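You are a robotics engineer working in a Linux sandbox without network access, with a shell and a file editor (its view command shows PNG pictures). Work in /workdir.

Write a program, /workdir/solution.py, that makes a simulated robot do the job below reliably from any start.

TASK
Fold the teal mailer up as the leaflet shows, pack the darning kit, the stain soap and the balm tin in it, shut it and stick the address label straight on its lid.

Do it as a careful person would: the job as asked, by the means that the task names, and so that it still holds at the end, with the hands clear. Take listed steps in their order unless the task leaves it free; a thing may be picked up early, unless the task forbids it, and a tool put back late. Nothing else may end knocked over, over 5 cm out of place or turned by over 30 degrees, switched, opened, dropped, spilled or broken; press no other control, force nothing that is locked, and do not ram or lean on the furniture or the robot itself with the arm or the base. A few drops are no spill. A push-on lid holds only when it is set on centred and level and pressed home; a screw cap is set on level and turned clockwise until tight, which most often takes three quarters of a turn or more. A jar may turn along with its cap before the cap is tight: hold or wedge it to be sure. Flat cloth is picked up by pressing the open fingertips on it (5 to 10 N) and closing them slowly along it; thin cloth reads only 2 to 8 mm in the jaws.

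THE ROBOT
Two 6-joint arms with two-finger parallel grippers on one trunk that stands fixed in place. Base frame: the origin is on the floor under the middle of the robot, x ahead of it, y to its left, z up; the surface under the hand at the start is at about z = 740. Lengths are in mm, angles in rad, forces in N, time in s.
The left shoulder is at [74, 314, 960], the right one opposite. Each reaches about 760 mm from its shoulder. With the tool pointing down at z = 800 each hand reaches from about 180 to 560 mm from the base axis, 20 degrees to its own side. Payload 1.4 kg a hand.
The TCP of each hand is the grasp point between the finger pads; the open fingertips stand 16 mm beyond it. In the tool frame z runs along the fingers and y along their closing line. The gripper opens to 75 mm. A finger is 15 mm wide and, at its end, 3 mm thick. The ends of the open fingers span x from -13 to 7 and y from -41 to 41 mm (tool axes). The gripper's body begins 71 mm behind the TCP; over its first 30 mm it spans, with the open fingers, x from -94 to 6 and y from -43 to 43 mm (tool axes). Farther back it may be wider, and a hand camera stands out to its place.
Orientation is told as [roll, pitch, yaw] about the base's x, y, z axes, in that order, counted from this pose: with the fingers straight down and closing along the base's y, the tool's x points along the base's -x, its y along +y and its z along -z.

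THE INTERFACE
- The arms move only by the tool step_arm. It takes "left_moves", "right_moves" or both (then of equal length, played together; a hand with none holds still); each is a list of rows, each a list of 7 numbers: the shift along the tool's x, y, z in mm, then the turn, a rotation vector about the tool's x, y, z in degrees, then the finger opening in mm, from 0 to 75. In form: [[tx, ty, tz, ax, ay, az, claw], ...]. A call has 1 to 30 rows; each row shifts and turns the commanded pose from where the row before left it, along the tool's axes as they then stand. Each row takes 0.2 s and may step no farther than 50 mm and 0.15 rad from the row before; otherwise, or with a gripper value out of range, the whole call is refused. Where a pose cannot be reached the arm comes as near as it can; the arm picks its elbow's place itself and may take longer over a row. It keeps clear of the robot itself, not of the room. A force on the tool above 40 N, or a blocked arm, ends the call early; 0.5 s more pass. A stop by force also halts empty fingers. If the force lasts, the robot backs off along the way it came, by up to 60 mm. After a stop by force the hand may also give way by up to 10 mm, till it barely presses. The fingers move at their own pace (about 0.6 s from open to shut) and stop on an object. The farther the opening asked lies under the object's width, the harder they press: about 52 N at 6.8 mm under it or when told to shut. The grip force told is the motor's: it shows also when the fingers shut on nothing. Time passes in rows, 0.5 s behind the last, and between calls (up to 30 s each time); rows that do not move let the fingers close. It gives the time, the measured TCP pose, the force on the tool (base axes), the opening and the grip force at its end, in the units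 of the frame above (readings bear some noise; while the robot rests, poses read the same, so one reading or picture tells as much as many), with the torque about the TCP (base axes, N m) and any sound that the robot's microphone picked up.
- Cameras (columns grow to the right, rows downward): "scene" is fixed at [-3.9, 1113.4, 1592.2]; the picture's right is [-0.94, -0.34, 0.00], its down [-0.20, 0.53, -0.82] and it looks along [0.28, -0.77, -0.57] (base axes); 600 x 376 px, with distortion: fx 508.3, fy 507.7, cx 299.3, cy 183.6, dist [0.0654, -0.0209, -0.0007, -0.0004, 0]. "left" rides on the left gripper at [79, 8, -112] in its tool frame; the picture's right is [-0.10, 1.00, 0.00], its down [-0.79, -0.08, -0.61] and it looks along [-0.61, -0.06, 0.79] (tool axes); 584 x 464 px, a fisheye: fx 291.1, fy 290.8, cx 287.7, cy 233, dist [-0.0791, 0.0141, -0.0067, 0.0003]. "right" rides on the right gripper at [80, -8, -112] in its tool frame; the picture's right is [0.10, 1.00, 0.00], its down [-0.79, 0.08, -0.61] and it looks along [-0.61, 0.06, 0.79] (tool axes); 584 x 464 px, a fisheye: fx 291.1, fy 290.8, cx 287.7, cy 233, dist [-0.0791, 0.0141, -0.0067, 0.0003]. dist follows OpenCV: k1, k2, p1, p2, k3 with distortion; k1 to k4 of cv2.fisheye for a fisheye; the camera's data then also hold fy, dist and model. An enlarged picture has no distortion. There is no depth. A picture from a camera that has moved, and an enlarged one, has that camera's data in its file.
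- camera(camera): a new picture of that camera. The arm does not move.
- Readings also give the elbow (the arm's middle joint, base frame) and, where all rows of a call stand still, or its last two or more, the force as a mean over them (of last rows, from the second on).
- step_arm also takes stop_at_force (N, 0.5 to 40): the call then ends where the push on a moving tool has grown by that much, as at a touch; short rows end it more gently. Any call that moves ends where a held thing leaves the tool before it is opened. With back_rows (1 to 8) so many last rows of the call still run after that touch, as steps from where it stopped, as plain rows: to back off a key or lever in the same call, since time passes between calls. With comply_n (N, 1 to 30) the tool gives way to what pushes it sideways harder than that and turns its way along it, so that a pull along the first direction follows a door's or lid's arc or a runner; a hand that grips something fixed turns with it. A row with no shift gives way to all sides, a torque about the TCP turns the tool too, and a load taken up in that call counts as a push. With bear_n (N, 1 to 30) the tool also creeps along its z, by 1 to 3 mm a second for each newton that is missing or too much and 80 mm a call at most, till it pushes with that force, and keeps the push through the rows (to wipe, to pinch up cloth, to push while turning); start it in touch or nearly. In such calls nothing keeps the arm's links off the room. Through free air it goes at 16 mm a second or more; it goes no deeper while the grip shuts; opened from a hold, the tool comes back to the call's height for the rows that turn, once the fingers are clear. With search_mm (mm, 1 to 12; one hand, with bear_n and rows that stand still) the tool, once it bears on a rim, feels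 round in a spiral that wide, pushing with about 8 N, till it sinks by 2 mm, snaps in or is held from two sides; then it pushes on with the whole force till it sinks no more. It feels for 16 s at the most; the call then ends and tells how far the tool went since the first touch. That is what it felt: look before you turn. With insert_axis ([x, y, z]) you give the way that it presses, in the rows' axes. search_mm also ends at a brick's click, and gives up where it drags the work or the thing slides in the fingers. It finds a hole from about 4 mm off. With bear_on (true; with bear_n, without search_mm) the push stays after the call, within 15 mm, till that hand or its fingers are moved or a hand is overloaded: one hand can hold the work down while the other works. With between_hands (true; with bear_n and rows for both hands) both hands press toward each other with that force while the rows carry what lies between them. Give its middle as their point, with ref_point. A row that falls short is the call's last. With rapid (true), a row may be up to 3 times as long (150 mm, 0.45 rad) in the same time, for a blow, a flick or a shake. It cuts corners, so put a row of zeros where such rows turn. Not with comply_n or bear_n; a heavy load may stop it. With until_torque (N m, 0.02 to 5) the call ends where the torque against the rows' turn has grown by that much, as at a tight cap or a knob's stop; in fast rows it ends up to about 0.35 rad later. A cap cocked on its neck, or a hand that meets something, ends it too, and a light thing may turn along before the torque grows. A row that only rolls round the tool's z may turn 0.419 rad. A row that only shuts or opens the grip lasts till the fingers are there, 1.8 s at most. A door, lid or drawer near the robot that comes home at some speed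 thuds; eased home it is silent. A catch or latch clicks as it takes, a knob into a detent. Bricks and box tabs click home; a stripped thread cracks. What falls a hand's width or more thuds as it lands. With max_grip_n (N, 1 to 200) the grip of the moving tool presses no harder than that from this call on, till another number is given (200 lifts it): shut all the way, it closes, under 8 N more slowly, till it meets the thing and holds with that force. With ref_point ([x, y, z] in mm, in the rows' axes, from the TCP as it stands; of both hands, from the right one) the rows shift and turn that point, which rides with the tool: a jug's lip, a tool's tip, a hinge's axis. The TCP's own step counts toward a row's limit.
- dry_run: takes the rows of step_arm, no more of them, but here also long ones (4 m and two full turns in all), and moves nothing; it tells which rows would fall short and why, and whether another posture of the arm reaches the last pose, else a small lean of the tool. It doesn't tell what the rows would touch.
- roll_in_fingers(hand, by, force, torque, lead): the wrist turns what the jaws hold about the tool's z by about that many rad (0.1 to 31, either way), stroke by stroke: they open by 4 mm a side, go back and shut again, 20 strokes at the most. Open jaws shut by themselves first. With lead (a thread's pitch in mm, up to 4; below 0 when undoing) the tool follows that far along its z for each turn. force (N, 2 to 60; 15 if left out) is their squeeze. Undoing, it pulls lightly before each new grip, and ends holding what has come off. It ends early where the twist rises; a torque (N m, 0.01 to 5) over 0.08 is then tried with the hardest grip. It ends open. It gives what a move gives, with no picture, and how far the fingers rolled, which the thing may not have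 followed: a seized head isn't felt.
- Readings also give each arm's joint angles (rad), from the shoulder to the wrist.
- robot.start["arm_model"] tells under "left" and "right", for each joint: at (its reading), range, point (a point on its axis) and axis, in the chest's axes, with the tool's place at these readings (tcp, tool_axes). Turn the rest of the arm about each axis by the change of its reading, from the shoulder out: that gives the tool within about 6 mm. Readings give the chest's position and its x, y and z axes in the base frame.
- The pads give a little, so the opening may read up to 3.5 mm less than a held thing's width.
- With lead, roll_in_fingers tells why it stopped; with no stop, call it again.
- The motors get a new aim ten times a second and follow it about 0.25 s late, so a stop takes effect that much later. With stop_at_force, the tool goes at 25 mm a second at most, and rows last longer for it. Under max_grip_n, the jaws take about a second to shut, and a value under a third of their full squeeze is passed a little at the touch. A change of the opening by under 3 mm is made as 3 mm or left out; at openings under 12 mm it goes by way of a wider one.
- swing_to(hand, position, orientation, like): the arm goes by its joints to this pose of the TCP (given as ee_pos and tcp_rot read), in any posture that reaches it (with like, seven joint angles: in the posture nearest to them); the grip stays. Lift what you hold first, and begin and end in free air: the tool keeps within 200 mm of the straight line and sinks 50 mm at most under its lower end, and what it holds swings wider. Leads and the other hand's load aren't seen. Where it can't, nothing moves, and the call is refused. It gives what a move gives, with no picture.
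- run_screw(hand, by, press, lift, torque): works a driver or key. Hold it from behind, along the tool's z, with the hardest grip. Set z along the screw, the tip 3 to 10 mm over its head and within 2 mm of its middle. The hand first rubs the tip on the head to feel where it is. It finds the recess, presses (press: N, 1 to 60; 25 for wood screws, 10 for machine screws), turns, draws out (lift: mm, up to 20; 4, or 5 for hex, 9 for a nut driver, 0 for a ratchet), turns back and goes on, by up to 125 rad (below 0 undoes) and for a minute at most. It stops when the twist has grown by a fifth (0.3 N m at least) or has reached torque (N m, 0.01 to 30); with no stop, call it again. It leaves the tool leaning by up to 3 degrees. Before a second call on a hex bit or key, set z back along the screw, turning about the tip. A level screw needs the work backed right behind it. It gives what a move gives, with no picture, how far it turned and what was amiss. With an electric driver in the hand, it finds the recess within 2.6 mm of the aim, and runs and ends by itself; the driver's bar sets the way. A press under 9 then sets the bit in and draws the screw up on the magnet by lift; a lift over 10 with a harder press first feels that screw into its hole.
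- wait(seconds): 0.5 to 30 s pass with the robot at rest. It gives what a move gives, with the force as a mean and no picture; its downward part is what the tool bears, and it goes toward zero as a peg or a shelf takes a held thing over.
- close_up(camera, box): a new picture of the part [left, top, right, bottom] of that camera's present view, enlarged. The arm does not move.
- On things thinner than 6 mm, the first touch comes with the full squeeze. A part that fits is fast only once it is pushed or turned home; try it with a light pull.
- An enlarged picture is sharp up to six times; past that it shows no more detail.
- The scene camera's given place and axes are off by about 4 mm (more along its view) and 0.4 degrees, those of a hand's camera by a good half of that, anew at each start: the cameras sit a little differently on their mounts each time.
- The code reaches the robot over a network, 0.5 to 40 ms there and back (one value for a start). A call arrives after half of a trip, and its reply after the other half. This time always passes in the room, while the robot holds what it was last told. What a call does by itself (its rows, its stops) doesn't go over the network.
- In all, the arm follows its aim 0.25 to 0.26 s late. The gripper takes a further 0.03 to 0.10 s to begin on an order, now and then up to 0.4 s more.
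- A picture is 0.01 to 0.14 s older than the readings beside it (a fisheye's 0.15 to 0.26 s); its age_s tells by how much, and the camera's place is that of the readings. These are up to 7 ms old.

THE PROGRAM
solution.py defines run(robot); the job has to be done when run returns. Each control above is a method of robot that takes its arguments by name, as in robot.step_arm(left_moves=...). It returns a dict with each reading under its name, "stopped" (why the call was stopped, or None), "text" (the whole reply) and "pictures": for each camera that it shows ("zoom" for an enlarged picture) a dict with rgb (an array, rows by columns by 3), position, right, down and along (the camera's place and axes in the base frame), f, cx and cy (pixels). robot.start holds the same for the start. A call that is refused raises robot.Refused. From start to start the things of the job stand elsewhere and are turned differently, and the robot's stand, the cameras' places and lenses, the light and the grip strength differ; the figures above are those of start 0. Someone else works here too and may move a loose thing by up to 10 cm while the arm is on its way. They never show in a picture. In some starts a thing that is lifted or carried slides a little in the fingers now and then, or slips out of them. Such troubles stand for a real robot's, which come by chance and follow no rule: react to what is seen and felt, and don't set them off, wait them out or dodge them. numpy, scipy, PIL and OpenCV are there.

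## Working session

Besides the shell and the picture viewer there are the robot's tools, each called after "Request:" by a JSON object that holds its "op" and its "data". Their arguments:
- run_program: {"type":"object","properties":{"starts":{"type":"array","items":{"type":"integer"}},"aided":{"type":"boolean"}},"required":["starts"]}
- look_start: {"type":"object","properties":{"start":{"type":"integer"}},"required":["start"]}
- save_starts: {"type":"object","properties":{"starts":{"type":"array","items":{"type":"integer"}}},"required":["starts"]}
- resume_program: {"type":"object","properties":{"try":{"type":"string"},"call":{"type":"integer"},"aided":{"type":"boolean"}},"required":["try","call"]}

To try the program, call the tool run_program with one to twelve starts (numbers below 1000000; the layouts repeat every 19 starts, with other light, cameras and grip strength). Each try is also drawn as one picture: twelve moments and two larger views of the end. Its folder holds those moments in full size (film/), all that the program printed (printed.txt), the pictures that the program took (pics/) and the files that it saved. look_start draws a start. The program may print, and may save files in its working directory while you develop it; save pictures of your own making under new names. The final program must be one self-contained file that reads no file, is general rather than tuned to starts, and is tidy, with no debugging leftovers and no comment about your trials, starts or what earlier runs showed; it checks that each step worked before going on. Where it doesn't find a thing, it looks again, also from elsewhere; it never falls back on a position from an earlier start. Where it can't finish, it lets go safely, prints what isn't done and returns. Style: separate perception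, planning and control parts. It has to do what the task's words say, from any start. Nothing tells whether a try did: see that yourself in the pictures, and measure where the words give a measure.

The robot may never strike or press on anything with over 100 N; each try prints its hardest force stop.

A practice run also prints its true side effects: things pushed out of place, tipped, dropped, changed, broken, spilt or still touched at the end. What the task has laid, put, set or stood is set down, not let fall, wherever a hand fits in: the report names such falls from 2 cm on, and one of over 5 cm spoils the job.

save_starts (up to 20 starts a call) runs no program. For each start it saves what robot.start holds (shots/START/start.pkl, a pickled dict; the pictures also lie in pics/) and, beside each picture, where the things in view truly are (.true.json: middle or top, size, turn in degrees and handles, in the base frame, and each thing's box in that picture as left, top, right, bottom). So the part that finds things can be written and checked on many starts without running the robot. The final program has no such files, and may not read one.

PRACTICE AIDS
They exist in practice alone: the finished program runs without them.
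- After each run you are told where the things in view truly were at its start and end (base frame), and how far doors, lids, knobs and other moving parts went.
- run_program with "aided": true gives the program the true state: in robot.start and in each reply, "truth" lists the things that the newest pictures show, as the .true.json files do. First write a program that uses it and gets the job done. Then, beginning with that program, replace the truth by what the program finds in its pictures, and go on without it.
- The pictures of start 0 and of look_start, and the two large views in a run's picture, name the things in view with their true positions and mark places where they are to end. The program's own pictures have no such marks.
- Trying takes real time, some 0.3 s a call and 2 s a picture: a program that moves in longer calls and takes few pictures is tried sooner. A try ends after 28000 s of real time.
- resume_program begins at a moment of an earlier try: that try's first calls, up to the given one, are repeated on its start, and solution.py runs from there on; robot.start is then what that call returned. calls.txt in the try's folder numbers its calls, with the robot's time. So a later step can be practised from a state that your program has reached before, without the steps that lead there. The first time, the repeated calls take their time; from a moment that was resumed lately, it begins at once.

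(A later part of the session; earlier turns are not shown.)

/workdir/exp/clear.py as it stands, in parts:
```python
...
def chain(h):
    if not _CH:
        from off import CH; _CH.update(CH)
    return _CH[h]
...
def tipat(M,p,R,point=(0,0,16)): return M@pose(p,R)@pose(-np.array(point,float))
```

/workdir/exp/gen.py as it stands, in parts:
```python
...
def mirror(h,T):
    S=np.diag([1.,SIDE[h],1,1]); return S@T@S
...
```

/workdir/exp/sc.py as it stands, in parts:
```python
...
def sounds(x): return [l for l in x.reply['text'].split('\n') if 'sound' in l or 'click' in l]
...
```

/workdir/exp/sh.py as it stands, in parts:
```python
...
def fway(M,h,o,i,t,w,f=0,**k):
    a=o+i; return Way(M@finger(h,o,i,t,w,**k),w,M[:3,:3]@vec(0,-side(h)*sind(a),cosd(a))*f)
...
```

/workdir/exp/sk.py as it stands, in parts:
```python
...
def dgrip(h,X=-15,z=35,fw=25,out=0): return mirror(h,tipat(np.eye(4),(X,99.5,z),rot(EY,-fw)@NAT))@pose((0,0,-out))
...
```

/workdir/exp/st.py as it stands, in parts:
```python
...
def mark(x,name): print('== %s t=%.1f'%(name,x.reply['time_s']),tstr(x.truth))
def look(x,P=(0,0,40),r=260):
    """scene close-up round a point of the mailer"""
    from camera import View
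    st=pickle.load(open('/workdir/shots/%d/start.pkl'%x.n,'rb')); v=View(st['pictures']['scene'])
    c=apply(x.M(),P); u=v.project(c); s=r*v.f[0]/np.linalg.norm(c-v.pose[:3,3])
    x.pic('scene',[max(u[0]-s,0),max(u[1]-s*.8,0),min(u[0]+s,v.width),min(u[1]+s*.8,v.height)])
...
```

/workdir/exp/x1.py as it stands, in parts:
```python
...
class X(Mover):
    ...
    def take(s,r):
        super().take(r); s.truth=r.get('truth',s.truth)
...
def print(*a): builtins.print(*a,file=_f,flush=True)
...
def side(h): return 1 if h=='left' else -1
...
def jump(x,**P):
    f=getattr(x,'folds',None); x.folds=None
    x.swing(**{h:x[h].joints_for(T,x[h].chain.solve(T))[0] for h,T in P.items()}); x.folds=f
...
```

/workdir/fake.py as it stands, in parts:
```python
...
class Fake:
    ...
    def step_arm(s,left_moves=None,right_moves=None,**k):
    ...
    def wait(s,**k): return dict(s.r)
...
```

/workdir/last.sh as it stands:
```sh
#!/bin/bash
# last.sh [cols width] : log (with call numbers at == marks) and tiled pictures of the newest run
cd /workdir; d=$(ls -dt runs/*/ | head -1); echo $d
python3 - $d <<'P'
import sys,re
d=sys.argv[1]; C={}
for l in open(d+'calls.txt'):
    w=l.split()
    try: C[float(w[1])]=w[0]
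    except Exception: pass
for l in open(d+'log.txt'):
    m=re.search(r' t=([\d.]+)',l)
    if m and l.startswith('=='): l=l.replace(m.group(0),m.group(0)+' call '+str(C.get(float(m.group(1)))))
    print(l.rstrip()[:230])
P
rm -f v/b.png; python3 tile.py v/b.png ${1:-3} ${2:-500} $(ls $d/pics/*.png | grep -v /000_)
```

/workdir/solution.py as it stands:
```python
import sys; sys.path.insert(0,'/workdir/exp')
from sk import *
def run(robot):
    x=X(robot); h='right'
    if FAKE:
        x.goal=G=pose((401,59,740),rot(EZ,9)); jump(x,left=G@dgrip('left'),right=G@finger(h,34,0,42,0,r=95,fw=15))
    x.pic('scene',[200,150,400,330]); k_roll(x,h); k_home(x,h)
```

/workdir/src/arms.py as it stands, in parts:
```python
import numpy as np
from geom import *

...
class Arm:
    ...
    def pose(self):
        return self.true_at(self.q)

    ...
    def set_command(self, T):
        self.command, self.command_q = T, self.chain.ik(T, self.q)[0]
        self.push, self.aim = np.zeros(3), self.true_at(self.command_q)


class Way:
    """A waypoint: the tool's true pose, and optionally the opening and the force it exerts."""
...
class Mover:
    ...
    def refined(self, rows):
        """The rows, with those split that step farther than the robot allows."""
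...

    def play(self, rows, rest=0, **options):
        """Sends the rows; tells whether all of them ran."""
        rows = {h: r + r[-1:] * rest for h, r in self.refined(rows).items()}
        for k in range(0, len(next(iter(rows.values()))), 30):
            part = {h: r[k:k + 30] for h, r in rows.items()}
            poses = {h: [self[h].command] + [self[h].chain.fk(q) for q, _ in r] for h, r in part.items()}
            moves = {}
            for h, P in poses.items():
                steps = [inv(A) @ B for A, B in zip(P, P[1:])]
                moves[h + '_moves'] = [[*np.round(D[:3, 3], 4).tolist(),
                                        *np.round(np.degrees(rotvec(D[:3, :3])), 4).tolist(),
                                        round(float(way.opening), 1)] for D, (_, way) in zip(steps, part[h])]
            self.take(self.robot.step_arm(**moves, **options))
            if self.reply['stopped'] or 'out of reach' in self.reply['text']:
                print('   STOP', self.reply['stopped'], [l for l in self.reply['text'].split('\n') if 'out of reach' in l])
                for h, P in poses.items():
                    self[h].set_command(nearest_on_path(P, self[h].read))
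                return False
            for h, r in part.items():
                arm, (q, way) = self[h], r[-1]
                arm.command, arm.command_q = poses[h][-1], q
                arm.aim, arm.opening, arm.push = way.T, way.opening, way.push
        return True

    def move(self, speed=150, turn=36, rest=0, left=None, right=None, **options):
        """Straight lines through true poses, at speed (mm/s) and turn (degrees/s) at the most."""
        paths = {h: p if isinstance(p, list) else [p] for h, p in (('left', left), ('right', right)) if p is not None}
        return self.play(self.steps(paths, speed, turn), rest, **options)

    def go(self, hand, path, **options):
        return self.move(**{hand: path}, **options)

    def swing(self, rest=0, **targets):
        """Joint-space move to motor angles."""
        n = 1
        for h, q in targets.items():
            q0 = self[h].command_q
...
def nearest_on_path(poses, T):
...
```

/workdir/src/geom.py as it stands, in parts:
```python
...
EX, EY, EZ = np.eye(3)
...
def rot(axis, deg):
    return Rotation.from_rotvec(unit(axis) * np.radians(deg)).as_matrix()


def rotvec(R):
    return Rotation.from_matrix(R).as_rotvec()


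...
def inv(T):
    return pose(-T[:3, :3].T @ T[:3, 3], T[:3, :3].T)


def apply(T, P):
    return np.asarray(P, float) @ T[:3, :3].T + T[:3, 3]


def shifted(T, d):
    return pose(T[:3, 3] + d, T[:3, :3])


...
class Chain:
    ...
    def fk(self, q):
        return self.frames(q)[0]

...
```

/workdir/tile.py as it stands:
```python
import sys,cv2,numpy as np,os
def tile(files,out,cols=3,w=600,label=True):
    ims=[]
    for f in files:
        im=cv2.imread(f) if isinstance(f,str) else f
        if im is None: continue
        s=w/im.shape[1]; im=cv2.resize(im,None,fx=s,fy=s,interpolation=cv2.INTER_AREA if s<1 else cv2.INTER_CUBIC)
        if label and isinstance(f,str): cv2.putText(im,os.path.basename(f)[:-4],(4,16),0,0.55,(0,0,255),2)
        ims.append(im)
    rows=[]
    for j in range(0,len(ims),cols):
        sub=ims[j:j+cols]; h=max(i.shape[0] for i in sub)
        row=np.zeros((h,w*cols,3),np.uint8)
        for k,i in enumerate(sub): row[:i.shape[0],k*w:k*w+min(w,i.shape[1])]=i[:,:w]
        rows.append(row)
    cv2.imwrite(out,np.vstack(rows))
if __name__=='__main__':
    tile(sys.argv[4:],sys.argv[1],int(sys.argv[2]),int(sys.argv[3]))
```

```bash
cd /workdir && ./last.sh 3 450 | sed 's/ l[a-z]*=[-0-9.]*//g'
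```

```text
runs/064_start9/
roll tip [-20.7 -51.7  99.8] err [-0.8  2.2 -1.7] F [-1.9 -2.9  0.9] w0.0 | [401.0, 59.0, 743.0] 8 t1 F=87.7 rfe=90 ri=13.9 ro=90.4 rt=49.5
roll tip [-21.9 -72.   89.9] err [-1.9 11.7 -2.3] F [1.2 1.5 1.7] w72.1 | [401.0, 59.0, 742.0] 8 t0 rbe=89.4 rfe=90 ri=12.1 ro=88.3 rt=65.6
roll tip [-21.7 -85.   66.7] err [-1.8 -2.  27.4] F [-3.   1.9 17.7] w60.2 | [401.0, 59.0, 741.0] 8 t0 rbe=88.6 rfe=89.8 ri=14.9 ro=79.8 rt=90.3
roll tip [-21.5 -91.3  66.5] err [-2.  -0.2 46.2] F [-7.8  1.8 25.7] w37.9 | [401.0, 59.0, 741.0] 8 t0 rbe=88.9 rfe=89.3 ri=9.6 ro=83.1 rt=93.5
pinch tip [-19.7 -99.   68. ] err [-0.2  0.8 51.3] F [-9.8 -2.9 27.2] w0.0 | [401.0, 59.0, 741.0] 9 t0 rbe=90 rfe=90.2 ri=2.8 ro=90.4 rt=99
[]
wait tip [-19.6 -99.   68. ] err [-0.1  0.8 51.3] F [-9.8 -3.3 26.9] w0.0 | [402.0, 59.0, 741.0] 9 t0 rbe=90 rfe=90.2 ri=2.8 ro=90.4 rt=99
open tip [-18.4 -88.3  68.6] err [ 1.  10.9 51.8] F [-9.4 -1.4 26.3] w30.4 | [402.0, 59.0, 741.0] 9 t0 rbe=89.3 rfe=90.1 ri=2.8 ro=87.3 rt=97
[]
== rolled t=290.4 call 129 [402.0, 59.0, 741.0] 9 t0 rbe=89.3 rfe=90.1 ri=2.8 ro=87.3 rt=97
over tip [ -4.5 -95.6  85.1] err [0.3 2.3 7. ] F [ 0.  -0.4  2.4] w0.0 | [402.0, 59.0, 742.0] 9 t0 rbe=87.4 rfe=90.1 ri=5.5 ro=66.8 rt=82.2
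press 3 tip [ -6.  -95.1  72. ] err [-1.1  2.8  1.9] F [0.7 0.3 3.7] w0.0 | [402.0, 59.0, 741.0] 9 t0 rbe=86.9 rfe=90.1 ri=8.5 ro=62.5 rt=98.9
    []
press 10 tip [ -6.9 -96.   70.7] err [-1.9  2.   0.7] F [-0.5 -0.6  9.4] w0.0 | [402.0, 59.0, 741.0] 9 t0 rbe=86.9 rfe=90.1 ri=8.5 ro=62.4 rt=99
    []
press 18 tip [ -8.3 -96.5  69.1] err [-3.3  1.5 -0.9] F [ 0.6  0.2 17. ] w0.0 | [402.0, 59.0, 741.0] 9 t0 rbe=87 rfe=90 ri=9.7 ro=62.4 rt=98
    []
== home t=299.9 call 135 [402.0, 59.0, 742.0] 9 t0 F=87.7 ri=2.9 rt=58 rw=-1.5
```

View /workdir/v/b.png

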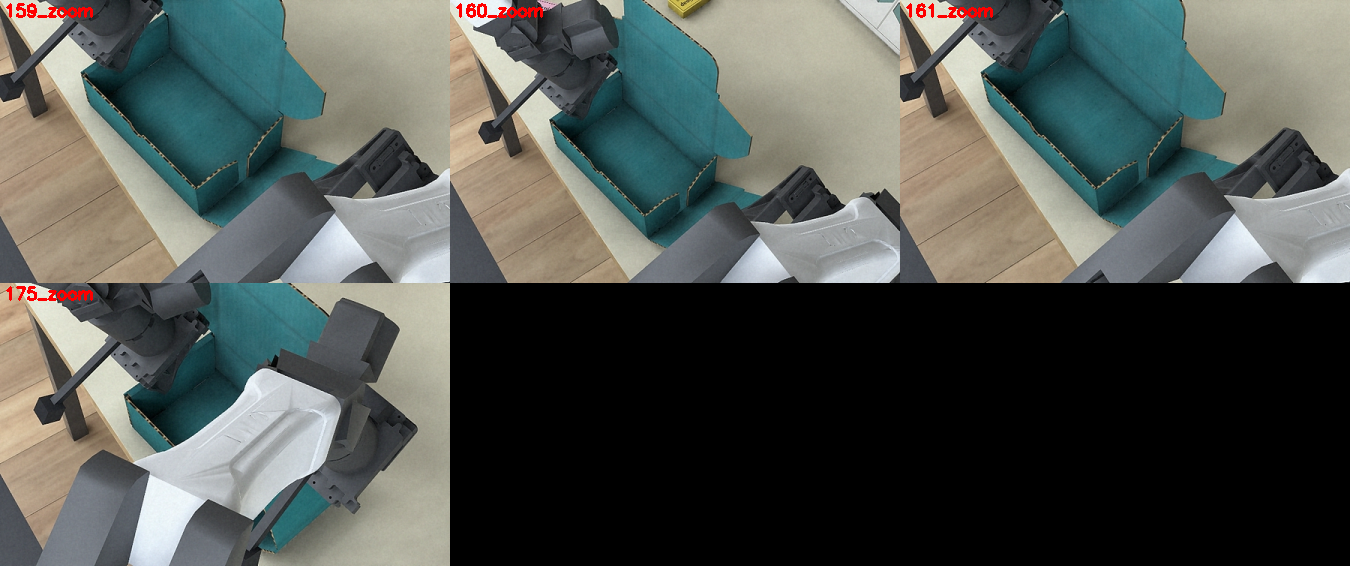

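```bash
cd /workdir; cat >> exp/sk.py <<'E'
def k_roll(x,h,X=-20):
    look(x,(0,side(h)*80,60),200); M=x.M()
    def r(o,i,t,w,f=0,**k): return fway(M,h,o,i,t,w,f,**{'X':X,'fw':22,**k})
    for P in ([r(34,0,42,0,r=95,fw=15),r(36,0,42,0,r=42,fw=15),r(55,0,36,20,2,r=42,fw=20),r(75,0,25,50,2,r=44),r(92,0,15,75,2,r=45),r(92,30,8,75,4,r=45),r(92,65,-4,75,4,r=45)],[r(92,100,-12,75,4,r=45,off=1)],[r(91,130,-10,66,3,r=48,off=0)],[r(90,156,-3,36,2,r=52,off=0)]):
        x.go(h,P,speed=70,rest=2); x.say('roll',h,M)
    x.go(h,[Way(M@dgrip(h,X,19,22)@pose((0,-side(h)*6,0)),24,(0,0,0)),Way(M@dgrip(h,X,14,22)@pose((0,-side(h)*4,0)),22)],speed=50,rest=2); x.say('low',h,M)
    x.go(h,Way(M@dgrip(h,X,16,22),0),rest=3); x.say('pinch',h,M); print(sounds(x))
    for i in range(3):
        if x[h].width<10: break
        x.go(h,[Way(opening=x[h].width+5),Way(opening=0)],rest=3); x.say('again',h,M); print(sounds(x))
    x.take(x.robot.wait(seconds=4)); x.say('wait',h,M)
    x.go(h,Way(opening=30),rest=3); x.say('open',h,M); print(sounds(x)); mark(x,'rolled')
E
sed -i 's/x.pic(.scene.,\[200,150,400,330\]); k_roll/x.pic("scene",[200,150,400,330]); x.fold(back=88,front=88); k_roll/' solution.py; python3 fake.py
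```

```text
[('k_roll', 81)] {'arms wrist-wrist': 16.0}
[('k_roll', 81)] {'arms wrist-wrist': 18.0}
ok 16 calls 25 s
```

```bash
cd /workdir && sed -i 's/r(92,65,-4,75,4,r=45)\],\[r(92,100,-12,75,4,r=45,off=1)\],\[r(91,130,-10,66/r(92,65,0,75,4,r=45)],[r(92,100,-7,75,4,r=45,off=1)],[r(91,130,-7,66/' exp/sk.py; python3 fake.py
```

```text
ok 16 calls 25 s
```

Request:
{"op": "resume_program", "data": {"try": "063_start9", "call": 120, "aided": true}}

```text
start 9: the program ran to its end; ended at 304 s after 18 calls; force stops 0; side effects: care parcel left side is still touched; care parcel left inner is still touched; picture: runs/065_start9/film.png
truly, at the start (base frame, mm): teal mailer middle [436.0, 37.0, 741.0], turned -104.0 degrees; darning kit middle [434.0, 381.0, 748.0], turned -53.0 degrees; teal mailer inside top [440.0, 36.0, 743.0], turned -104.0 degrees; stain soap middle [655.0, 276.0, 748.0], turned -172.0 degrees; balm tin middle [629.0, 367.0, 748.0], turned 85.0 degrees; address label middle [432.0, -355.0, 815.0], turned -90.0 degrees; teal mailer left front ear middle [373.0, 185.0, 741.0], turned to -0.0 degrees (shut 90.0, open 0.0); label feeder middle [470.0, -354.0, 777.0], turned -90.0 degrees; teal mailer left wall top middle [478.0, 207.0, 741.0], turned to 0.0 degrees (shut 90.0, open 0.0); teal mailer left inner wall middle [486.0, 243.0, 741.0], turned to 0.0 degrees (shut 90.0, open 0.0); teal mailer left outer wall middle [469.0, 171.0, 741.0], turned to 0.0 degrees (shut 90.0, open 0.0); teal mailer front wall middle [341.0, 60.0, 741.0], turned to 0.0 degrees (shut 90.0, open 0.0); teal mailer right inner wall middle [385.0, -168.0, 741.0], turned to 0.0 degrees (shut 90.0, open 0.0); teal mailer left back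 ear middle [560.0, 139.0, 741.0], turned to 0.0 degrees (shut 90.0, open 0.0); teal mailer right wall top middle [394.0, -133.0, 741.0], turned to 0.0 degrees (shut 90.0, open 0.0); teal mailer right front ear middle [311.0, -65.0, 741.0], turned to -0.0 degrees (shut 90.0, open 0.0)
truly, at the end (base frame, mm): teal mailer middle [402.0, 62.0, 742.0], turned -81.0 degrees; darning kit middle [434.0, 381.0, 748.0], turned -53.0 degrees; teal mailer inside top [406.0, 63.0, 743.0], turned -81.0 degrees; stain soap middle [655.0, 276.0, 748.0], turned -172.0 degrees; balm tin middle [629.0, 367.0, 748.0], turned 85.0 degrees; address label middle [432.0, -355.0, 815.0], turned -90.0 degrees; teal mailer left front ear middle [351.0, 155.0, 776.0], turned to 89.5 degrees (shut 90.0, open 0.0); teal mailer left outer wall middle [386.0, 164.0, 776.0], turned to 89.6 degrees (shut 90.0, open 0.0); teal mailer left inner wall middle [387.0, 158.0, 776.0], turned to 86.5 degrees (shut 90.0, open 0.0); teal mailer left wall top middle [387.0, 161.0, 809.0], turned to 93.9 degrees (shut 90.0, open 0.0); teal mailer left back ear middle [423.0, 167.0, 775.0], turned to 89.6 degrees (shut 90.0, open 0.0); teal mailer right lid wing middle [490.0, -43.0, 873.0], turned to -1.4 degrees (shut 90.0, open 0.0); teal mailer front wall middle [337.0, 52.0, 775.0], turned to 87.0 degrees (shut 90.0, open 0.0); teal mailer right wall top middle [417.0, -37.0, 811.0], turned to 69.5 degrees (shut 90.0, open 0.0); teal mailer left lid wing middle [449.0, 188.0, 873.0], turned to 12.0 degrees (shut 90.0, open 0.0); teal mailer back wall middle [467.0, 72.0, 776.0], turned to 87.4 degrees (shut 90.0, open 0.0)
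truly, parts that move: teal mailer left front ear turns from 90 (shut) to 0 (open) degrees: -0 at the start, -0 to 89.6 on the way, 89.5 at the end; teal mailer left wall top turns from 90 (shut) to 0 (open) degrees: 0 at the start, 0 to 93.9 on the way, 93.9 at the end; teal mailer left inner wall turns from 90 (shut) to 0 (open) degrees: 0 at the start, 0 to 87 on the way, 86.5 at the end; teal mailer left outer wall turns from 90 (shut) to 0 (open) degrees: 0 at the start, 0 to 90 on the way, 89.6 at the end; teal mailer front wall turns from 90 (shut) to 0 (open) degrees: 0 at the start, 0 to 87.7 on the way, 87 at the end; teal mailer right inner wall turns from 90 (shut) to 0 (open) degrees: 0 at the start, 0 to 109.7 on the way, 109 at the end; teal mailer left back ear turns from 90 (shut) to 0 (open) degrees: 0 at the start, 0 to 89.6 on the way, 89.6 at the end; teal mailer right wall top turns from 90 (shut) to 0 (open) degrees: 0 at the start, 0 to 98.4 on the way, 69.5 at the end
```

```bash
cd /workdir && ./last.sh 3 450 | sed 's/ l[a-z]*=[-0-9.]*//g'
```

```text
runs/065_start9/
roll tip [-20.7 -94.6  94.2] err [-0.7 -0.3 -2.8] F [-1.8 -2.9  1.2] w74.8 | [401.0, 59.0, 743.0] 8 t1 rbe=90 rfe=90 ri=13.5 ro=90.4 rt=53.4
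roll tip [-20.6 -91.5  68.7] err [-0.7 -3.7 -2.7] F [-1.2 -0.9  2.2] w75.0 | [401.0, 59.0, 742.0] 8 t0 rbe=89.6 rfe=90 ri=11.2 ro=89.9 rt=90
roll tip [-19.6 -97.7  50.5] err [ 0.3 -6.3  4.4] F [-1.4 -0.9  3.5] w66.0 | [401.0, 59.0, 742.0] 8 t0 rbe=89.4 rfe=89.4 ri=28.4 ro=88.5 rt=98.4
roll tip [-16.6 -91.8  32.8] err [3.  0.  7.7] F [-0.1  1.5  3.1] w35.8 | [401.0, 59.0, 741.0] 8 t0 rbe=89.5 rfe=89.5 ri=49.8 ro=89 rt=98.2
   STOP stopped in row 4 (right hand): the held thing left the tool; the commanded pose is now the measured one []
low tip [-16.1 -93.4  31.8] err [ 3.6  0.1 12.7] F [ 0.2 -1.5  9.5] w22.6 | [402.0, 60.0, 742.0] 9 t0 rbe=89.5 rfe=89.5 ri=76.4 ro=88.9 rt=85.7
pinch tip [-15.1 -94.6  31.8] err [ 4.5  4.5 15.6] F [-1.2 -2.1  3.2] w15.4 | [402.0, 61.0, 742.0] 9 t0 rbe=89.7 rfe=89.8 ri=93.4 ro=90 rt=76.4
[]
again tip [-14.8 -95.4  31.3] err [ 4.8  3.8 15.1] F [-0.6 -1.4  2.3] w13.0 | [402.0, 62.0, 741.0] 9 t0 rbe=90 rfe=90 ri=101.9 ro=90.3 rt=71.2
[]
again tip [-14.4 -97.2  31.7] err [ 5.2  2.2 15.5] F [-0.7 -0.4  2.2] w8.6 | [402.0, 62.0, 742.0] 9 t0 rbe=89.6 rfe=89.6 ri=109.7 ro=89.9 rt=70.4
[]
wait tip [-14.4 -97.4  31.7] err [ 5.1  2.  15.5] F [-0.5 -0.3  2. ] w8.6 | [402.0, 62.0, 742.0] 9 t0 rbe=89.6 rfe=89.6 ri=109.6 ro=89.9 rt=70.5
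open tip [-16.7 -98.8  28. ] err [ 2.9  0.7 11.8] F [-0.4 -0.3  0.5] w30.0 | [402.0, 62.0, 742.0] 9 t0 rbe=89.6 rfe=89.6 ri=109.3 ro=89.9 rt=69.4
[]
== rolled t=294.4 call 132 [402.0, 62.0, 742.0] 9 t0 rbe=89.6 rfe=89.6 ri=109.3 ro=89.9 rt=69.4
over tip [ -3.4 -97.6  92. ] err [ 1.3  0.4 13.8] F [-0.6 -0.7  0.2] w0.0 | [402.0, 62.0, 742.0] 9 t0 rbe=89.6 rfe=89.6 ri=109.2 ro=89.9 rt=69.4
press 3 tip [ -12.3 -102.4   73.3] err [-7.1 -4.1  3.4] F [0.1 0.  0.7] w0.0 | [402.0, 62.0, 742.0] 9 t0 rbe=89.6 rfe=89.6 ri=109.2 ro=89.9 rt=69.4
    []
press 10 tip [ -13.2 -103.4   71.8] err [-7.9 -5.1  1.9] F [-1.1 -0.1  6.8] w0.0 | [402.0, 62.0, 742.0] 9 t0 rbe=89.6 rfe=89.6 ri=109.1 ro=89.9 rt=69.5
    []
press 18 tip [ -14.4 -102.7   70.4] err [-9.1 -4.4  0.6] F [-0.1 -0.4 14.4] w0.0 | [402.0, 62.0, 742.0] 9 t0 rbe=89.6 rfe=89.6 ri=109 ro=89.9 rt=69.6
    []
== home t=304.1 call 138 [402.0, 62.0, 742.0] 9 t0 B=87.4 F=87 rt=69.5 rw=-1.4
```

View /workdir/v/b.png

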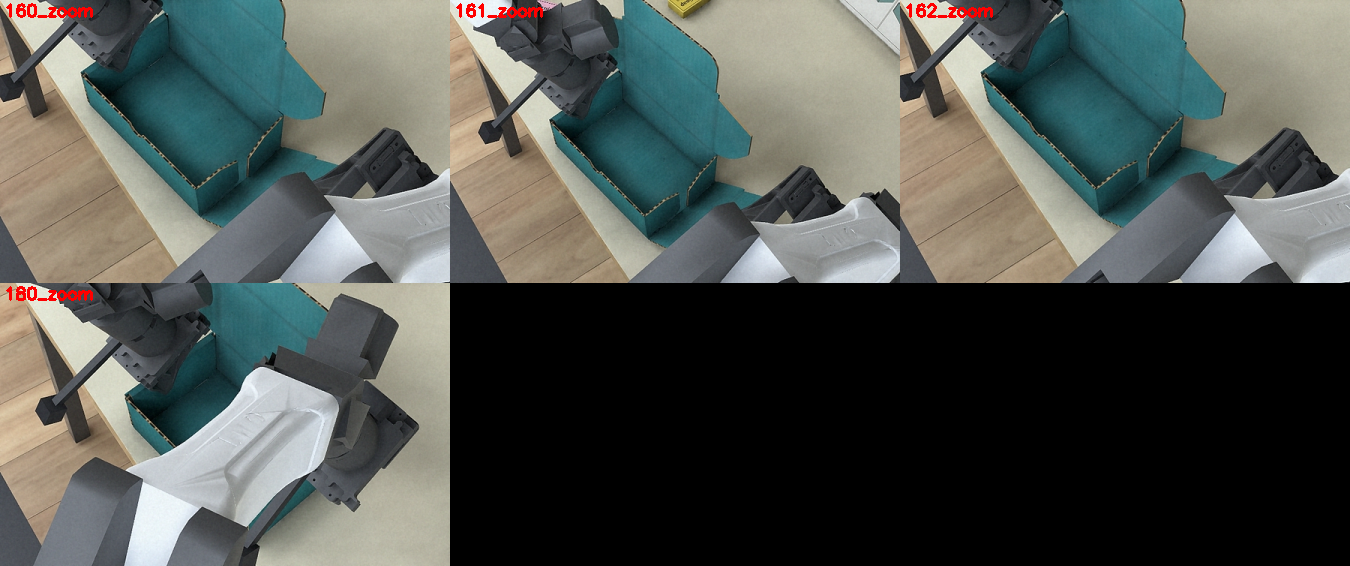

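```bash
cd /workdir; python3 - <<'E'
s=open('src/arms.py').read()
old=s[s.index("    def play(self"):s.index("    def move(self")]
new='''    def play(self, rows, rest=0, **options):
        """Sends the rows; tells whether all of them ran."""
        rows = {h: r + r[-1:] * rest for h, r in rows.items()}
        while len(next(iter(rows.values()))):
            rows = self.refined(rows)
            part = {h: r[:30] for h, r in rows.items()}
            poses = {h: [self[h].command] + [self[h].chain.fk(q) for q, _ in r] for h, r in part.items()}
            moves = {}
            for h, P in poses.items():
                steps = [inv(A) @ B for A, B in zip(P, P[1:])]
                moves[h + '_moves'] = [[*np.round(D[:3, 3], 4).tolist(),
                                        *np.round(np.degrees(rotvec(D[:3, :3])), 4).tolist(),
                                        round(float(way.opening), 1)] for D, (_, way) in zip(steps, part[h])]
            self.take(self.robot.step_arm(**moves, **options))
            stopped = self.reply['stopped'] or ''
            if 'left the tool' in stopped:
                done = int(re.search(r'row (\\d+)', stopped).group(1))
                print('   RESUME', stopped)
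                for h in poses:
                    self[h].set_command(self[h].read)
                rows = {h: r[min(done, len(r) - 1):] for h, r in rows.items()}
                continue
            if stopped or 'out of reach' in self.reply['text']:
                print('   STOP', self.reply['stopped'], [l for l in self.reply['text'].split('\\n') if 'out of reach' in l])
                for h, P in poses.items():
                    self[h].set_command(self[h].read if 'now the measured' in stopped else nearest_on_path(P, self[h].read))
                return False
            for h, r in part.items():
                arm, (q, way) = self[h], r[-1]
                arm.command, arm.command_q = poses[h][-1], q
                arm.aim, arm.opening, arm.push = way.T, way.opening, way.push
            rows = {h: r[30:] for h, r in rows.items()}
        return True

'''
s=s.replace(old,new).replace("import numpy as np\n","import re\nimport numpy as np\n",1)
open('src/arms.py','w').write(s)
E
grep -h "stopped in" runs/*/log.txt | cut -c1-260 | sed 's/row [0-9]*/row N/; s/[0-9.]* N/F N/' | sort | uniq -c | head
cat >> exp/sk.py <<'E'
def k_roll(x,h,X=-20):
    look(x,(0,side(h)*80,60),200); M=x.M()
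    def r(o,i,t,w,f=0,**k): return fway(M,h,o,i,t,w,f,**{'X':X,'fw':22,**k})
    x.go(h,[r(34,0,42,0,r=95,fw=15),r(36,0,42,0,r=42,fw=15),r(55,0,36,20,2,r=42,fw=20),r(75,0,25,50,2,r=44),r(92,0,15,75,2,r=45),r(92,30,8,75,4,r=45),r(92,65,0,75,4,r=45),r(92,100,-7,75,4,r=45,off=1),r(91,130,-7,66,3,r=48,off=0),r(90,156,-3,36,2,r=48,off=0)],speed=70,rest=2); x.say('roll',h,M)
    x.go(h,Way(M@dgrip(h,X,32,22)@pose((0,-side(h)*3,0)),0,(0,0,0)),rest=3); x.say('pinch',h,M); print(sounds(x))
    for i in range(5):
        if x[h].width<10: break
        x.go(h,[Way(opening=x[h].width+7),M@dgrip(h,X,15,22)@pose((0,-side(h)*2,0))],rest=1); x.say('lower',h,M)
        x.go(h,Way(opening=0),rest=3); x.say('again',h,M); print(sounds(x))
    x.take(x.robot.wait(seconds=4)); x.say('wait',h,M); x.wall=side(h)*apply(inv(M)@x[h].pose,(0,0,10))[1]; x.Mw=M@pose((0,side(h)*(x.wall-99.5),0))
    x.go(h,Way(opening=30),rest=3); x.say('open',h,M); print(sounds(x)); mark(x,'rolled')
def k_home(x,h,X=-5):
    M=x.Mw
    def p(z,Y=96.5,yaw=90): return M@mirror(h,tipat(np.eye(4),(X,Y,z),rot(EY,-15)@rot(EZ,yaw)@NAT))
    x.go(h,[M@dgrip(h,-20,92,22),Way(p(90),0),p(79)],rest=1); x.say('over',h,M)
    for f in (3,10,18):
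        x.go(h,Way(p(70),push=(0,0,-f)),speed=40,rest=2); x.say('press %d'%f,h,M); print('   ',sounds(x))
    x.go(h,[Way(push=(0,0,0)),p(110),p(130,220,0)],rest=2); look(x,(0,0,50),200); mark(x,'home')
E
python3 fake.py
```

```text
      2    STOP stopped in rowF N (left hand): the force on the tool passed its limit at 40 N (the readings are from after the stop); the commanded pose is now the measured one []
      1    STOP stopped in rowF N (right hand): the force on the tool passed its limit at 40 N (the readings are from after the stop); the commanded pose is now the measured one []
      1    STOP stopped in rowF N (right hand): the force on the tool passed its limit at 41 N (the readings are from after the stop); the commanded pose is now the measured one []
      2    STOP stopped in rowF N (right hand): the held thing left the tool; the commanded pose is now the measured one []
ok 13 calls 25 s
```

Request:
{"op": "resume_program", "data": {"try": "063_start9", "call": 120, "aided": true}}

```text
start 9: the program ran to its end; ended at 302 s after 15 calls; force stops 0; side effects: care parcel left side is still touched; care parcel left inner is still touched; picture: runs/066_start9/film.png
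truly, at the start (base frame, mm): teal mailer middle [436.0, 37.0, 741.0], turned -104.0 degrees; darning kit middle [434.0, 381.0, 748.0], turned -53.0 degrees; teal mailer inside top [440.0, 36.0, 743.0], turned -104.0 degrees; stain soap middle [655.0, 276.0, 748.0], turned -172.0 degrees; balm tin middle [629.0, 367.0, 748.0], turned 85.0 degrees; address label middle [432.0, -355.0, 815.0], turned -90.0 degrees; teal mailer left front ear middle [373.0, 185.0, 741.0], turned to -0.0 degrees (shut 90.0, open 0.0); label feeder middle [470.0, -354.0, 777.0], turned -90.0 degrees; teal mailer left wall top middle [478.0, 207.0, 741.0], turned to 0.0 degrees (shut 90.0, open 0.0); teal mailer left inner wall middle [486.0, 243.0, 741.0], turned to 0.0 degrees (shut 90.0, open 0.0); teal mailer left outer wall middle [469.0, 171.0, 741.0], turned to 0.0 degrees (shut 90.0, open 0.0); teal mailer front wall middle [341.0, 60.0, 741.0], turned to 0.0 degrees (shut 90.0, open 0.0); teal mailer right inner wall middle [385.0, -168.0, 741.0], turned to 0.0 degrees (shut 90.0, open 0.0); teal mailer left back ear middle [560.0, 139.0, 741.0], turned to 0.0 degrees (shut 90.0, open 0.0); teal mailer right wall top middle [394.0, -133.0, 741.0], turned to 0.0 degrees (shut 90.0, open 0.0); teal mailer right front ear middle [311.0, -65.0, 741.0], turned to -0.0 degrees (shut 90.0, open 0.0)
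truly, at the end (base frame, mm): teal mailer middle [402.0, 60.0, 742.0], turned -81.0 degrees; darning kit middle [434.0, 381.0, 748.0], turned -53.0 degrees; teal mailer inside top [406.0, 61.0, 743.0], turned -81.0 degrees; stain soap middle [655.0, 276.0, 748.0], turned -172.0 degrees; balm tin middle [629.0, 367.0, 748.0], turned 85.0 degrees; address label middle [432.0, -355.0, 815.0], turned -90.0 degrees; teal mailer left front ear middle [350.0, 154.0, 776.0], turned to 89.6 degrees (shut 90.0, open 0.0); teal mailer left outer wall middle [386.0, 163.0, 776.0], turned to 89.6 degrees (shut 90.0, open 0.0); teal mailer left inner wall middle [387.0, 156.0, 775.0], turned to 86.2 degrees (shut 90.0, open 0.0); teal mailer left wall top middle [387.0, 159.0, 809.0], turned to 94.2 degrees (shut 90.0, open 0.0); teal mailer left back ear middle [423.0, 165.0, 775.0], turned to 89.6 degrees (shut 90.0, open 0.0); teal mailer front wall middle [337.0, 50.0, 775.0], turned to 87.2 degrees (shut 90.0, open 0.0); teal mailer left lid wing middle [448.0, 186.0, 873.0], turned to 12.0 degrees (shut 90.0, open 0.0); teal mailer right lid wing middle [490.0, -45.0, 873.0], turned to -1.4 degrees (shut 90.0, open 0.0); teal mailer back wall middle [467.0, 70.0, 776.0], turned to 87.4 degrees (shut 90.0, open 0.0); teal mailer right wall top middle [417.0, -39.0, 811.0], turned to 69.5 degrees (shut 90.0, open 0.0)
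truly, parts that move: teal mailer left front ear turns from 90 (shut) to 0 (open) degrees: -0 at the start, -0 to 89.6 on the way, 89.6 at the end; teal mailer left wall top turns from 90 (shut) to 0 (open) degrees: 0 at the start, 0 to 94.2 on the way, 94.2 at the end; teal mailer left inner wall turns from 90 (shut) to 0 (open) degrees: 0 at the start, 0 to 86.9 on the way, 86.2 at the end; teal mailer left outer wall turns from 90 (shut) to 0 (open) degrees: 0 at the start, 0 to 89.9 on the way, 89.6 at the end; teal mailer front wall turns from 90 (shut) to 0 (open) degrees: 0 at the start, 0 to 87.7 on the way, 87.2 at the end; teal mailer right inner wall turns from 90 (shut) to 0 (open) degrees: 0 at the start, 0 to 109.3 on the way, 108.8 at the end; teal mailer left back ear turns from 90 (shut) to 0 (open) degrees: 0 at the start, 0 to 89.6 on the way, 89.6 at the end; teal mailer right wall top turns from 90 (shut) to 0 (open) degrees: 0 at the start, 0 to 98.4 on the way, 69.5 at the end
```

```bash
cd /workdir && ./last.sh 3 450 | sed 's/ l[a-z]*=[-0-9.]*//g'; python3 tile.py v/b.png 1 600 $(ls $(ls -dt runs/*/|head -1)/pics/*.png | tail -1)
```

```text
runs/066_start9/
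roll tip [-15.9 -92.   35.5] err [3.7 1.3 6.7] F [0.3 1.6 2.8] w36.1 | [401.0, 59.0, 741.0] 8 t0 rbe=89.5 rfe=89.5 ri=46.8 ro=89.3 rt=98.4
pinch tip [-15.6 -96.   37.2] err [4.2 0.5 5.1] F [ 0.1 -2.3  2.1] w13.2 | [402.0, 60.0, 742.0] 9 t1 rbe=90 rfe=90.1 ri=100.1 ro=90.4 rt=72.2
[]
lower tip [-14.  -94.4  23.7] err [5.7 3.  8.6] F [ 0.6 -0.4  1.8] w19.8 | [402.0, 60.0, 742.0] 9 t0 rbe=89.5 rfe=89.5 ri=86.1 ro=89.1 rt=81.9
again tip [-13.9 -98.3  23.6] err [ 5.7 -0.7  8.4] F [-1.  -1.7  2.1] w8.6 | [402.0, 60.0, 742.0] 9 t0 rbe=89.6 rfe=89.6 ri=109.1 ro=90 rt=71
[]
wait tip [-13.9 -98.3  23.6] err [ 5.7 -0.7  8.4] F [-1.4 -1.9  3. ] w8.6 | [402.0, 60.0, 741.0] 9 t0 rbe=89.6 rfe=89.6 ri=109.1 ro=90 rt=71
open tip [-18.1 -97.1  18.2] err [1.7 0.5 3.1] F [-1.  -0.8  0.9] w29.6 | [402.0, 60.0, 742.0] 9 t0 rbe=89.6 rfe=89.6 ri=109.3 ro=89.9 rt=69.4
[]
== rolled t=289.2 call 129 [402.0, 60.0, 742.0] 9 t0 rbe=89.6 rfe=89.6 ri=109.3 ro=89.9 rt=69.4
over tip [ -4.2 -93.4  83.5] err [0.6 3.1 4.4] F [-0.7  1.1  1.2] w0.0 | [402.0, 60.0, 742.0] 9 t0 rbe=89.6 rfe=89.6 ri=109.2 ro=89.9 rt=69.4
press 3 tip [-10.5 -97.1  71.1] err [-5.5 -0.4  1.1] F [-1.2 -0.5  3.8] w0.0 | [402.0, 60.0, 741.0] 9 t0 rbe=89.6 rfe=89.6 ri=109.1 ro=89.9 rt=69.5
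    []
press 10 tip [-11.  -98.1  69.9] err [-5.9 -1.4 -0.1] F [-1.4  0.4 11. ] w0.0 | [402.0, 60.0, 741.0] 9 t0 rbe=89.6 rfe=89.6 ri=109 ro=89.9 rt=69.6
    []
press 18 tip [-13.5 -99.3  68.1] err [-8.2 -2.5 -1.8] F [-1.7 -0.4 17.9] w0.0 | [402.0, 60.0, 741.0] 9 t0 rbe=89.6 rfe=89.6 ri=108.8 ro=89.9 rt=69.8
    []
== home t=302.2 call 135 [402.0, 60.0, 742.0] 9 t0 B=87.4 F=87.2 rt=69.5 rw=-1.4
```

View /workdir/v/b.png

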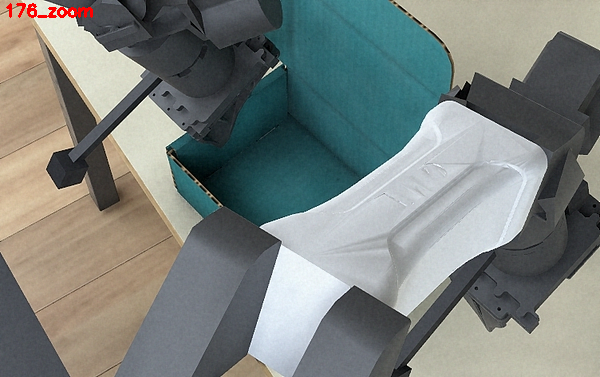

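```bash
cd /workdir && tail -16 runs/066_start9/calls.txt | head -9; cat > solution.py <<'E'
import sys; sys.path.insert(0,'/workdir/exp')
from sk import *
def run(robot):
    x=X(robot); h='right'
    if FAKE:
        x.goal=G=pose((401,59,740),rot(EZ,9)); jump(x,left=G@dgrip('left'),right=G@dgrip(h,-20,15,22))
    x.pic("scene",[200,150,400,330]); M=x.M()
    x.go(h,Way(x[h].pose),rest=1); x.say('pinch',h,M)
    for g in (25,14,8):
        x.go(h,Way(),rest=4,max_grip_n=g); x.say('grip %d %.1f'%(g,x.reply[h+'_grasp_force']),h,M); print(sounds(x))
    x.go(h,Way(shifted(x[h].aim,(0,0,-10)),push=(0,0,-14)),rest=3); x.say('down',h,M); print(sounds(x))
    x.go(h,Way(x[h].pose,push=(0,0,0)),rest=1); x.Mw=M@pose((0,side(h)*(side(h)*apply(inv(M)@x[h].pose,(0,0,10))[1]-99.5),0))
    x.go(h,Way(opening=30),rest=3,max_grip_n=200); x.say('open',h,M); print(sounds(x)); mark(x,'rolled')
    k_home(x,h)
E
python3 fake.py
```

```text
120 270.5 s close_up
121 270.6 s close_up
122 270.6 s close_up
123 277.1 s step_arm
124 277.8 s step_arm
125 279.6 s step_arm
126 281.1 s step_arm
127 282.8 s step_arm
128 287.3 s wait
[] {'right finger table': -10.0}
[] {'right finger table': -8.0}
ok 15 calls 27 s
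```

Request:
{"op": "resume_program", "data": {"try": "066_start9", "call": 127, "aided": true}}

```text
start 9: the program ran to its end; ended at 307 s after 14 calls; force stops 0; side effects: care parcel left side is still touched; care parcel left inner is still touched; picture: runs/067_start9/film.png
truly, at the start (base frame, mm): teal mailer middle [436.0, 37.0, 741.0], turned -104.0 degrees; darning kit middle [434.0, 381.0, 748.0], turned -53.0 degrees; teal mailer inside top [440.0, 36.0, 743.0], turned -104.0 degrees; stain soap middle [655.0, 276.0, 748.0], turned -172.0 degrees; balm tin middle [629.0, 367.0, 748.0], turned 85.0 degrees; address label middle [432.0, -355.0, 815.0], turned -90.0 degrees; teal mailer left front ear middle [373.0, 185.0, 741.0], turned to -0.0 degrees (shut 90.0, open 0.0); label feeder middle [470.0, -354.0, 777.0], turned -90.0 degrees; teal mailer left wall top middle [478.0, 207.0, 741.0], turned to 0.0 degrees (shut 90.0, open 0.0); teal mailer left inner wall middle [486.0, 243.0, 741.0], turned to 0.0 degrees (shut 90.0, open 0.0); teal mailer left outer wall middle [469.0, 171.0, 741.0], turned to 0.0 degrees (shut 90.0, open 0.0); teal mailer front wall middle [341.0, 60.0, 741.0], turned to 0.0 degrees (shut 90.0, open 0.0); teal mailer right inner wall middle [385.0, -168.0, 741.0], turned to 0.0 degrees (shut 90.0, open 0.0); teal mailer left back ear middle [560.0, 139.0, 741.0], turned to 0.0 degrees (shut 90.0, open 0.0); teal mailer right wall top middle [394.0, -133.0, 741.0], turned to 0.0 degrees (shut 90.0, open 0.0); teal mailer right front ear middle [311.0, -65.0, 741.0], turned to -0.0 degrees (shut 90.0, open 0.0)
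truly, at the end (base frame, mm): teal mailer middle [402.0, 60.0, 742.0], turned -81.0 degrees; darning kit middle [434.0, 381.0, 748.0], turned -53.0 degrees; teal mailer inside top [406.0, 61.0, 743.0], turned -81.0 degrees; stain soap middle [655.0, 276.0, 748.0], turned -172.0 degrees; balm tin middle [629.0, 367.0, 748.0], turned 85.0 degrees; address label middle [432.0, -355.0, 815.0], turned -90.0 degrees; teal mailer left front ear middle [350.0, 154.0, 776.0], turned to 89.6 degrees (shut 90.0, open 0.0); teal mailer left outer wall middle [386.0, 162.0, 776.0], turned to 89.6 degrees (shut 90.0, open 0.0); teal mailer left inner wall middle [387.0, 156.0, 775.0], turned to 86.2 degrees (shut 90.0, open 0.0); teal mailer left wall top middle [387.0, 159.0, 809.0], turned to 94.2 degrees (shut 90.0, open 0.0); teal mailer left back ear middle [423.0, 165.0, 775.0], turned to 89.6 degrees (shut 90.0, open 0.0); teal mailer front wall middle [337.0, 50.0, 775.0], turned to 87.2 degrees (shut 90.0, open 0.0); teal mailer left lid wing middle [448.0, 186.0, 873.0], turned to 12.0 degrees (shut 90.0, open 0.0); teal mailer right lid wing middle [490.0, -45.0, 873.0], turned to -1.4 degrees (shut 90.0, open 0.0); teal mailer back wall middle [467.0, 70.0, 776.0], turned to 87.4 degrees (shut 90.0, open 0.0); teal mailer right wall top middle [417.0, -39.0, 811.0], turned to 69.5 degrees (shut 90.0, open 0.0)
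truly, parts that move: teal mailer left front ear turns from 90 (shut) to 0 (open) degrees: -0 at the start, -0 to 89.6 on the way, 89.6 at the end; teal mailer left wall top turns from 90 (shut) to 0 (open) degrees: 0 at the start, 0 to 94.2 on the way, 94.2 at the end; teal mailer left inner wall turns from 90 (shut) to 0 (open) degrees: 0 at the start, 0 to 86.9 on the way, 86.2 at the end; teal mailer left outer wall turns from 90 (shut) to 0 (open) degrees: 0 at the start, 0 to 89.9 on the way, 89.6 at the end; teal mailer front wall turns from 90 (shut) to 0 (open) degrees: 0 at the start, 0 to 87.7 on the way, 87.2 at the end; teal mailer right inner wall turns from 90 (shut) to 0 (open) degrees: 0 at the start, 0 to 109.4 on the way, 108.8 at the end; teal mailer left back ear turns from 90 (shut) to 0 (open) degrees: 0 at the start, 0 to 89.6 on the way, 89.6 at the end; teal mailer right wall top turns from 90 (shut) to 0 (open) degrees: 0 at the start, 0 to 98.4 on the way, 69.5 at the end
```

```bash
cd /workdir && ./last.sh 3 450 | sed 's/ l[a-z]*=[-0-9.]*//g'
```

```text
runs/067_start9/
pinch tip [-14.4 -99.5  24.3] err [ 0.6 -0.6  0.7] F [ 0.7  0.8 -0.1] w8.6 | [402.0, 60.0, 742.0] 9 t0 rbe=89.6 rfe=89.6 ri=109.1 ro=90 rt=71
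grip 25 37.6 tip [-14.5 -99.5  24.3] err [ 0.5 -0.6  0.7] F [1.  0.1 0.1] w8.6 | [402.0, 60.0, 742.0] 9 t0 rbe=89.6 rfe=89.6 ri=109.1 ro=90 rt=71
[]
grip 14 37.6 tip [-14.5 -99.5  24.3] err [ 0.5 -0.6  0.7] F [0.9 0.2 0.3] w8.6 | [402.0, 60.0, 742.0] 9 t0 rbe=89.6 rfe=89.6 ri=109.1 ro=90 rt=71
[]
grip 8 37.7 tip [-14.5 -99.5  24.3] err [ 0.5 -0.6  0.7] F [ 0.8  0.  -0.1] w8.6 | [402.0, 60.0, 742.0] 9 t0 rbe=89.6 rfe=89.6 ri=109.1 ro=90 rt=71
[]
down tip [-16.6 -99.5  21.8] err [-1.6 -0.6  8.2] F [-0.3 -0.6 19.1] w8.6 | [402.0, 60.0, 741.0] 9 t0 rbe=89.7 rfe=89.7 ri=109 ro=90.1 rt=71.1
[]
open tip [-15.8 -98.2  23. ] err [0.6 1.2 1.1] F [ 0.7  0.2 -0.3] w29.6 | [402.0, 60.0, 742.0] 9 t0 rbe=89.6 rfe=89.6 ri=109.4 ro=89.9 rt=69.4
[]
== rolled t=293.5 call 135 [402.0, 60.0, 742.0] 9 t0 rbe=89.6 rfe=89.6 ri=109.4 ro=89.9 rt=69.4
over tip [ -4.7 -93.9  84.7] err [0.  2.7 5.6] F [-0.3 -0.2  1. ] w0.0 | [402.0, 60.0, 742.0] 9 t0 rbe=89.6 rfe=89.6 ri=109.3 ro=89.9 rt=69.4
press 3 tip [-10.9 -97.6  71.3] err [-5.8 -0.9  1.3] F [-0.2  0.2  3.3] w0.0 | [402.0, 60.0, 741.0] 9 t0 rbe=89.6 rfe=89.6 ri=109.1 ro=89.9 rt=69.5
    []
press 10 tip [-11.5 -98.   70. ] err [-6.3 -1.3 -0. ] F [-0.9  0.2 11.4] w0.0 | [402.0, 60.0, 741.0] 9 t0 rbe=89.6 rfe=89.6 ri=109 ro=89.9 rt=69.6
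    []
press 18 tip [-13.9 -99.   68.4] err [-8.6 -2.2 -1.5] F [-0.4  0.  18.4] w0.0 | [402.0, 60.0, 741.0] 9 t0 rbe=89.6 rfe=89.6 ri=108.8 ro=89.9 rt=69.8
    []
== home t=306.5 call 141 [402.0, 60.0, 742.0] 9 t0 B=87.4 F=87.2 rt=69.5 rw=-1.4
```

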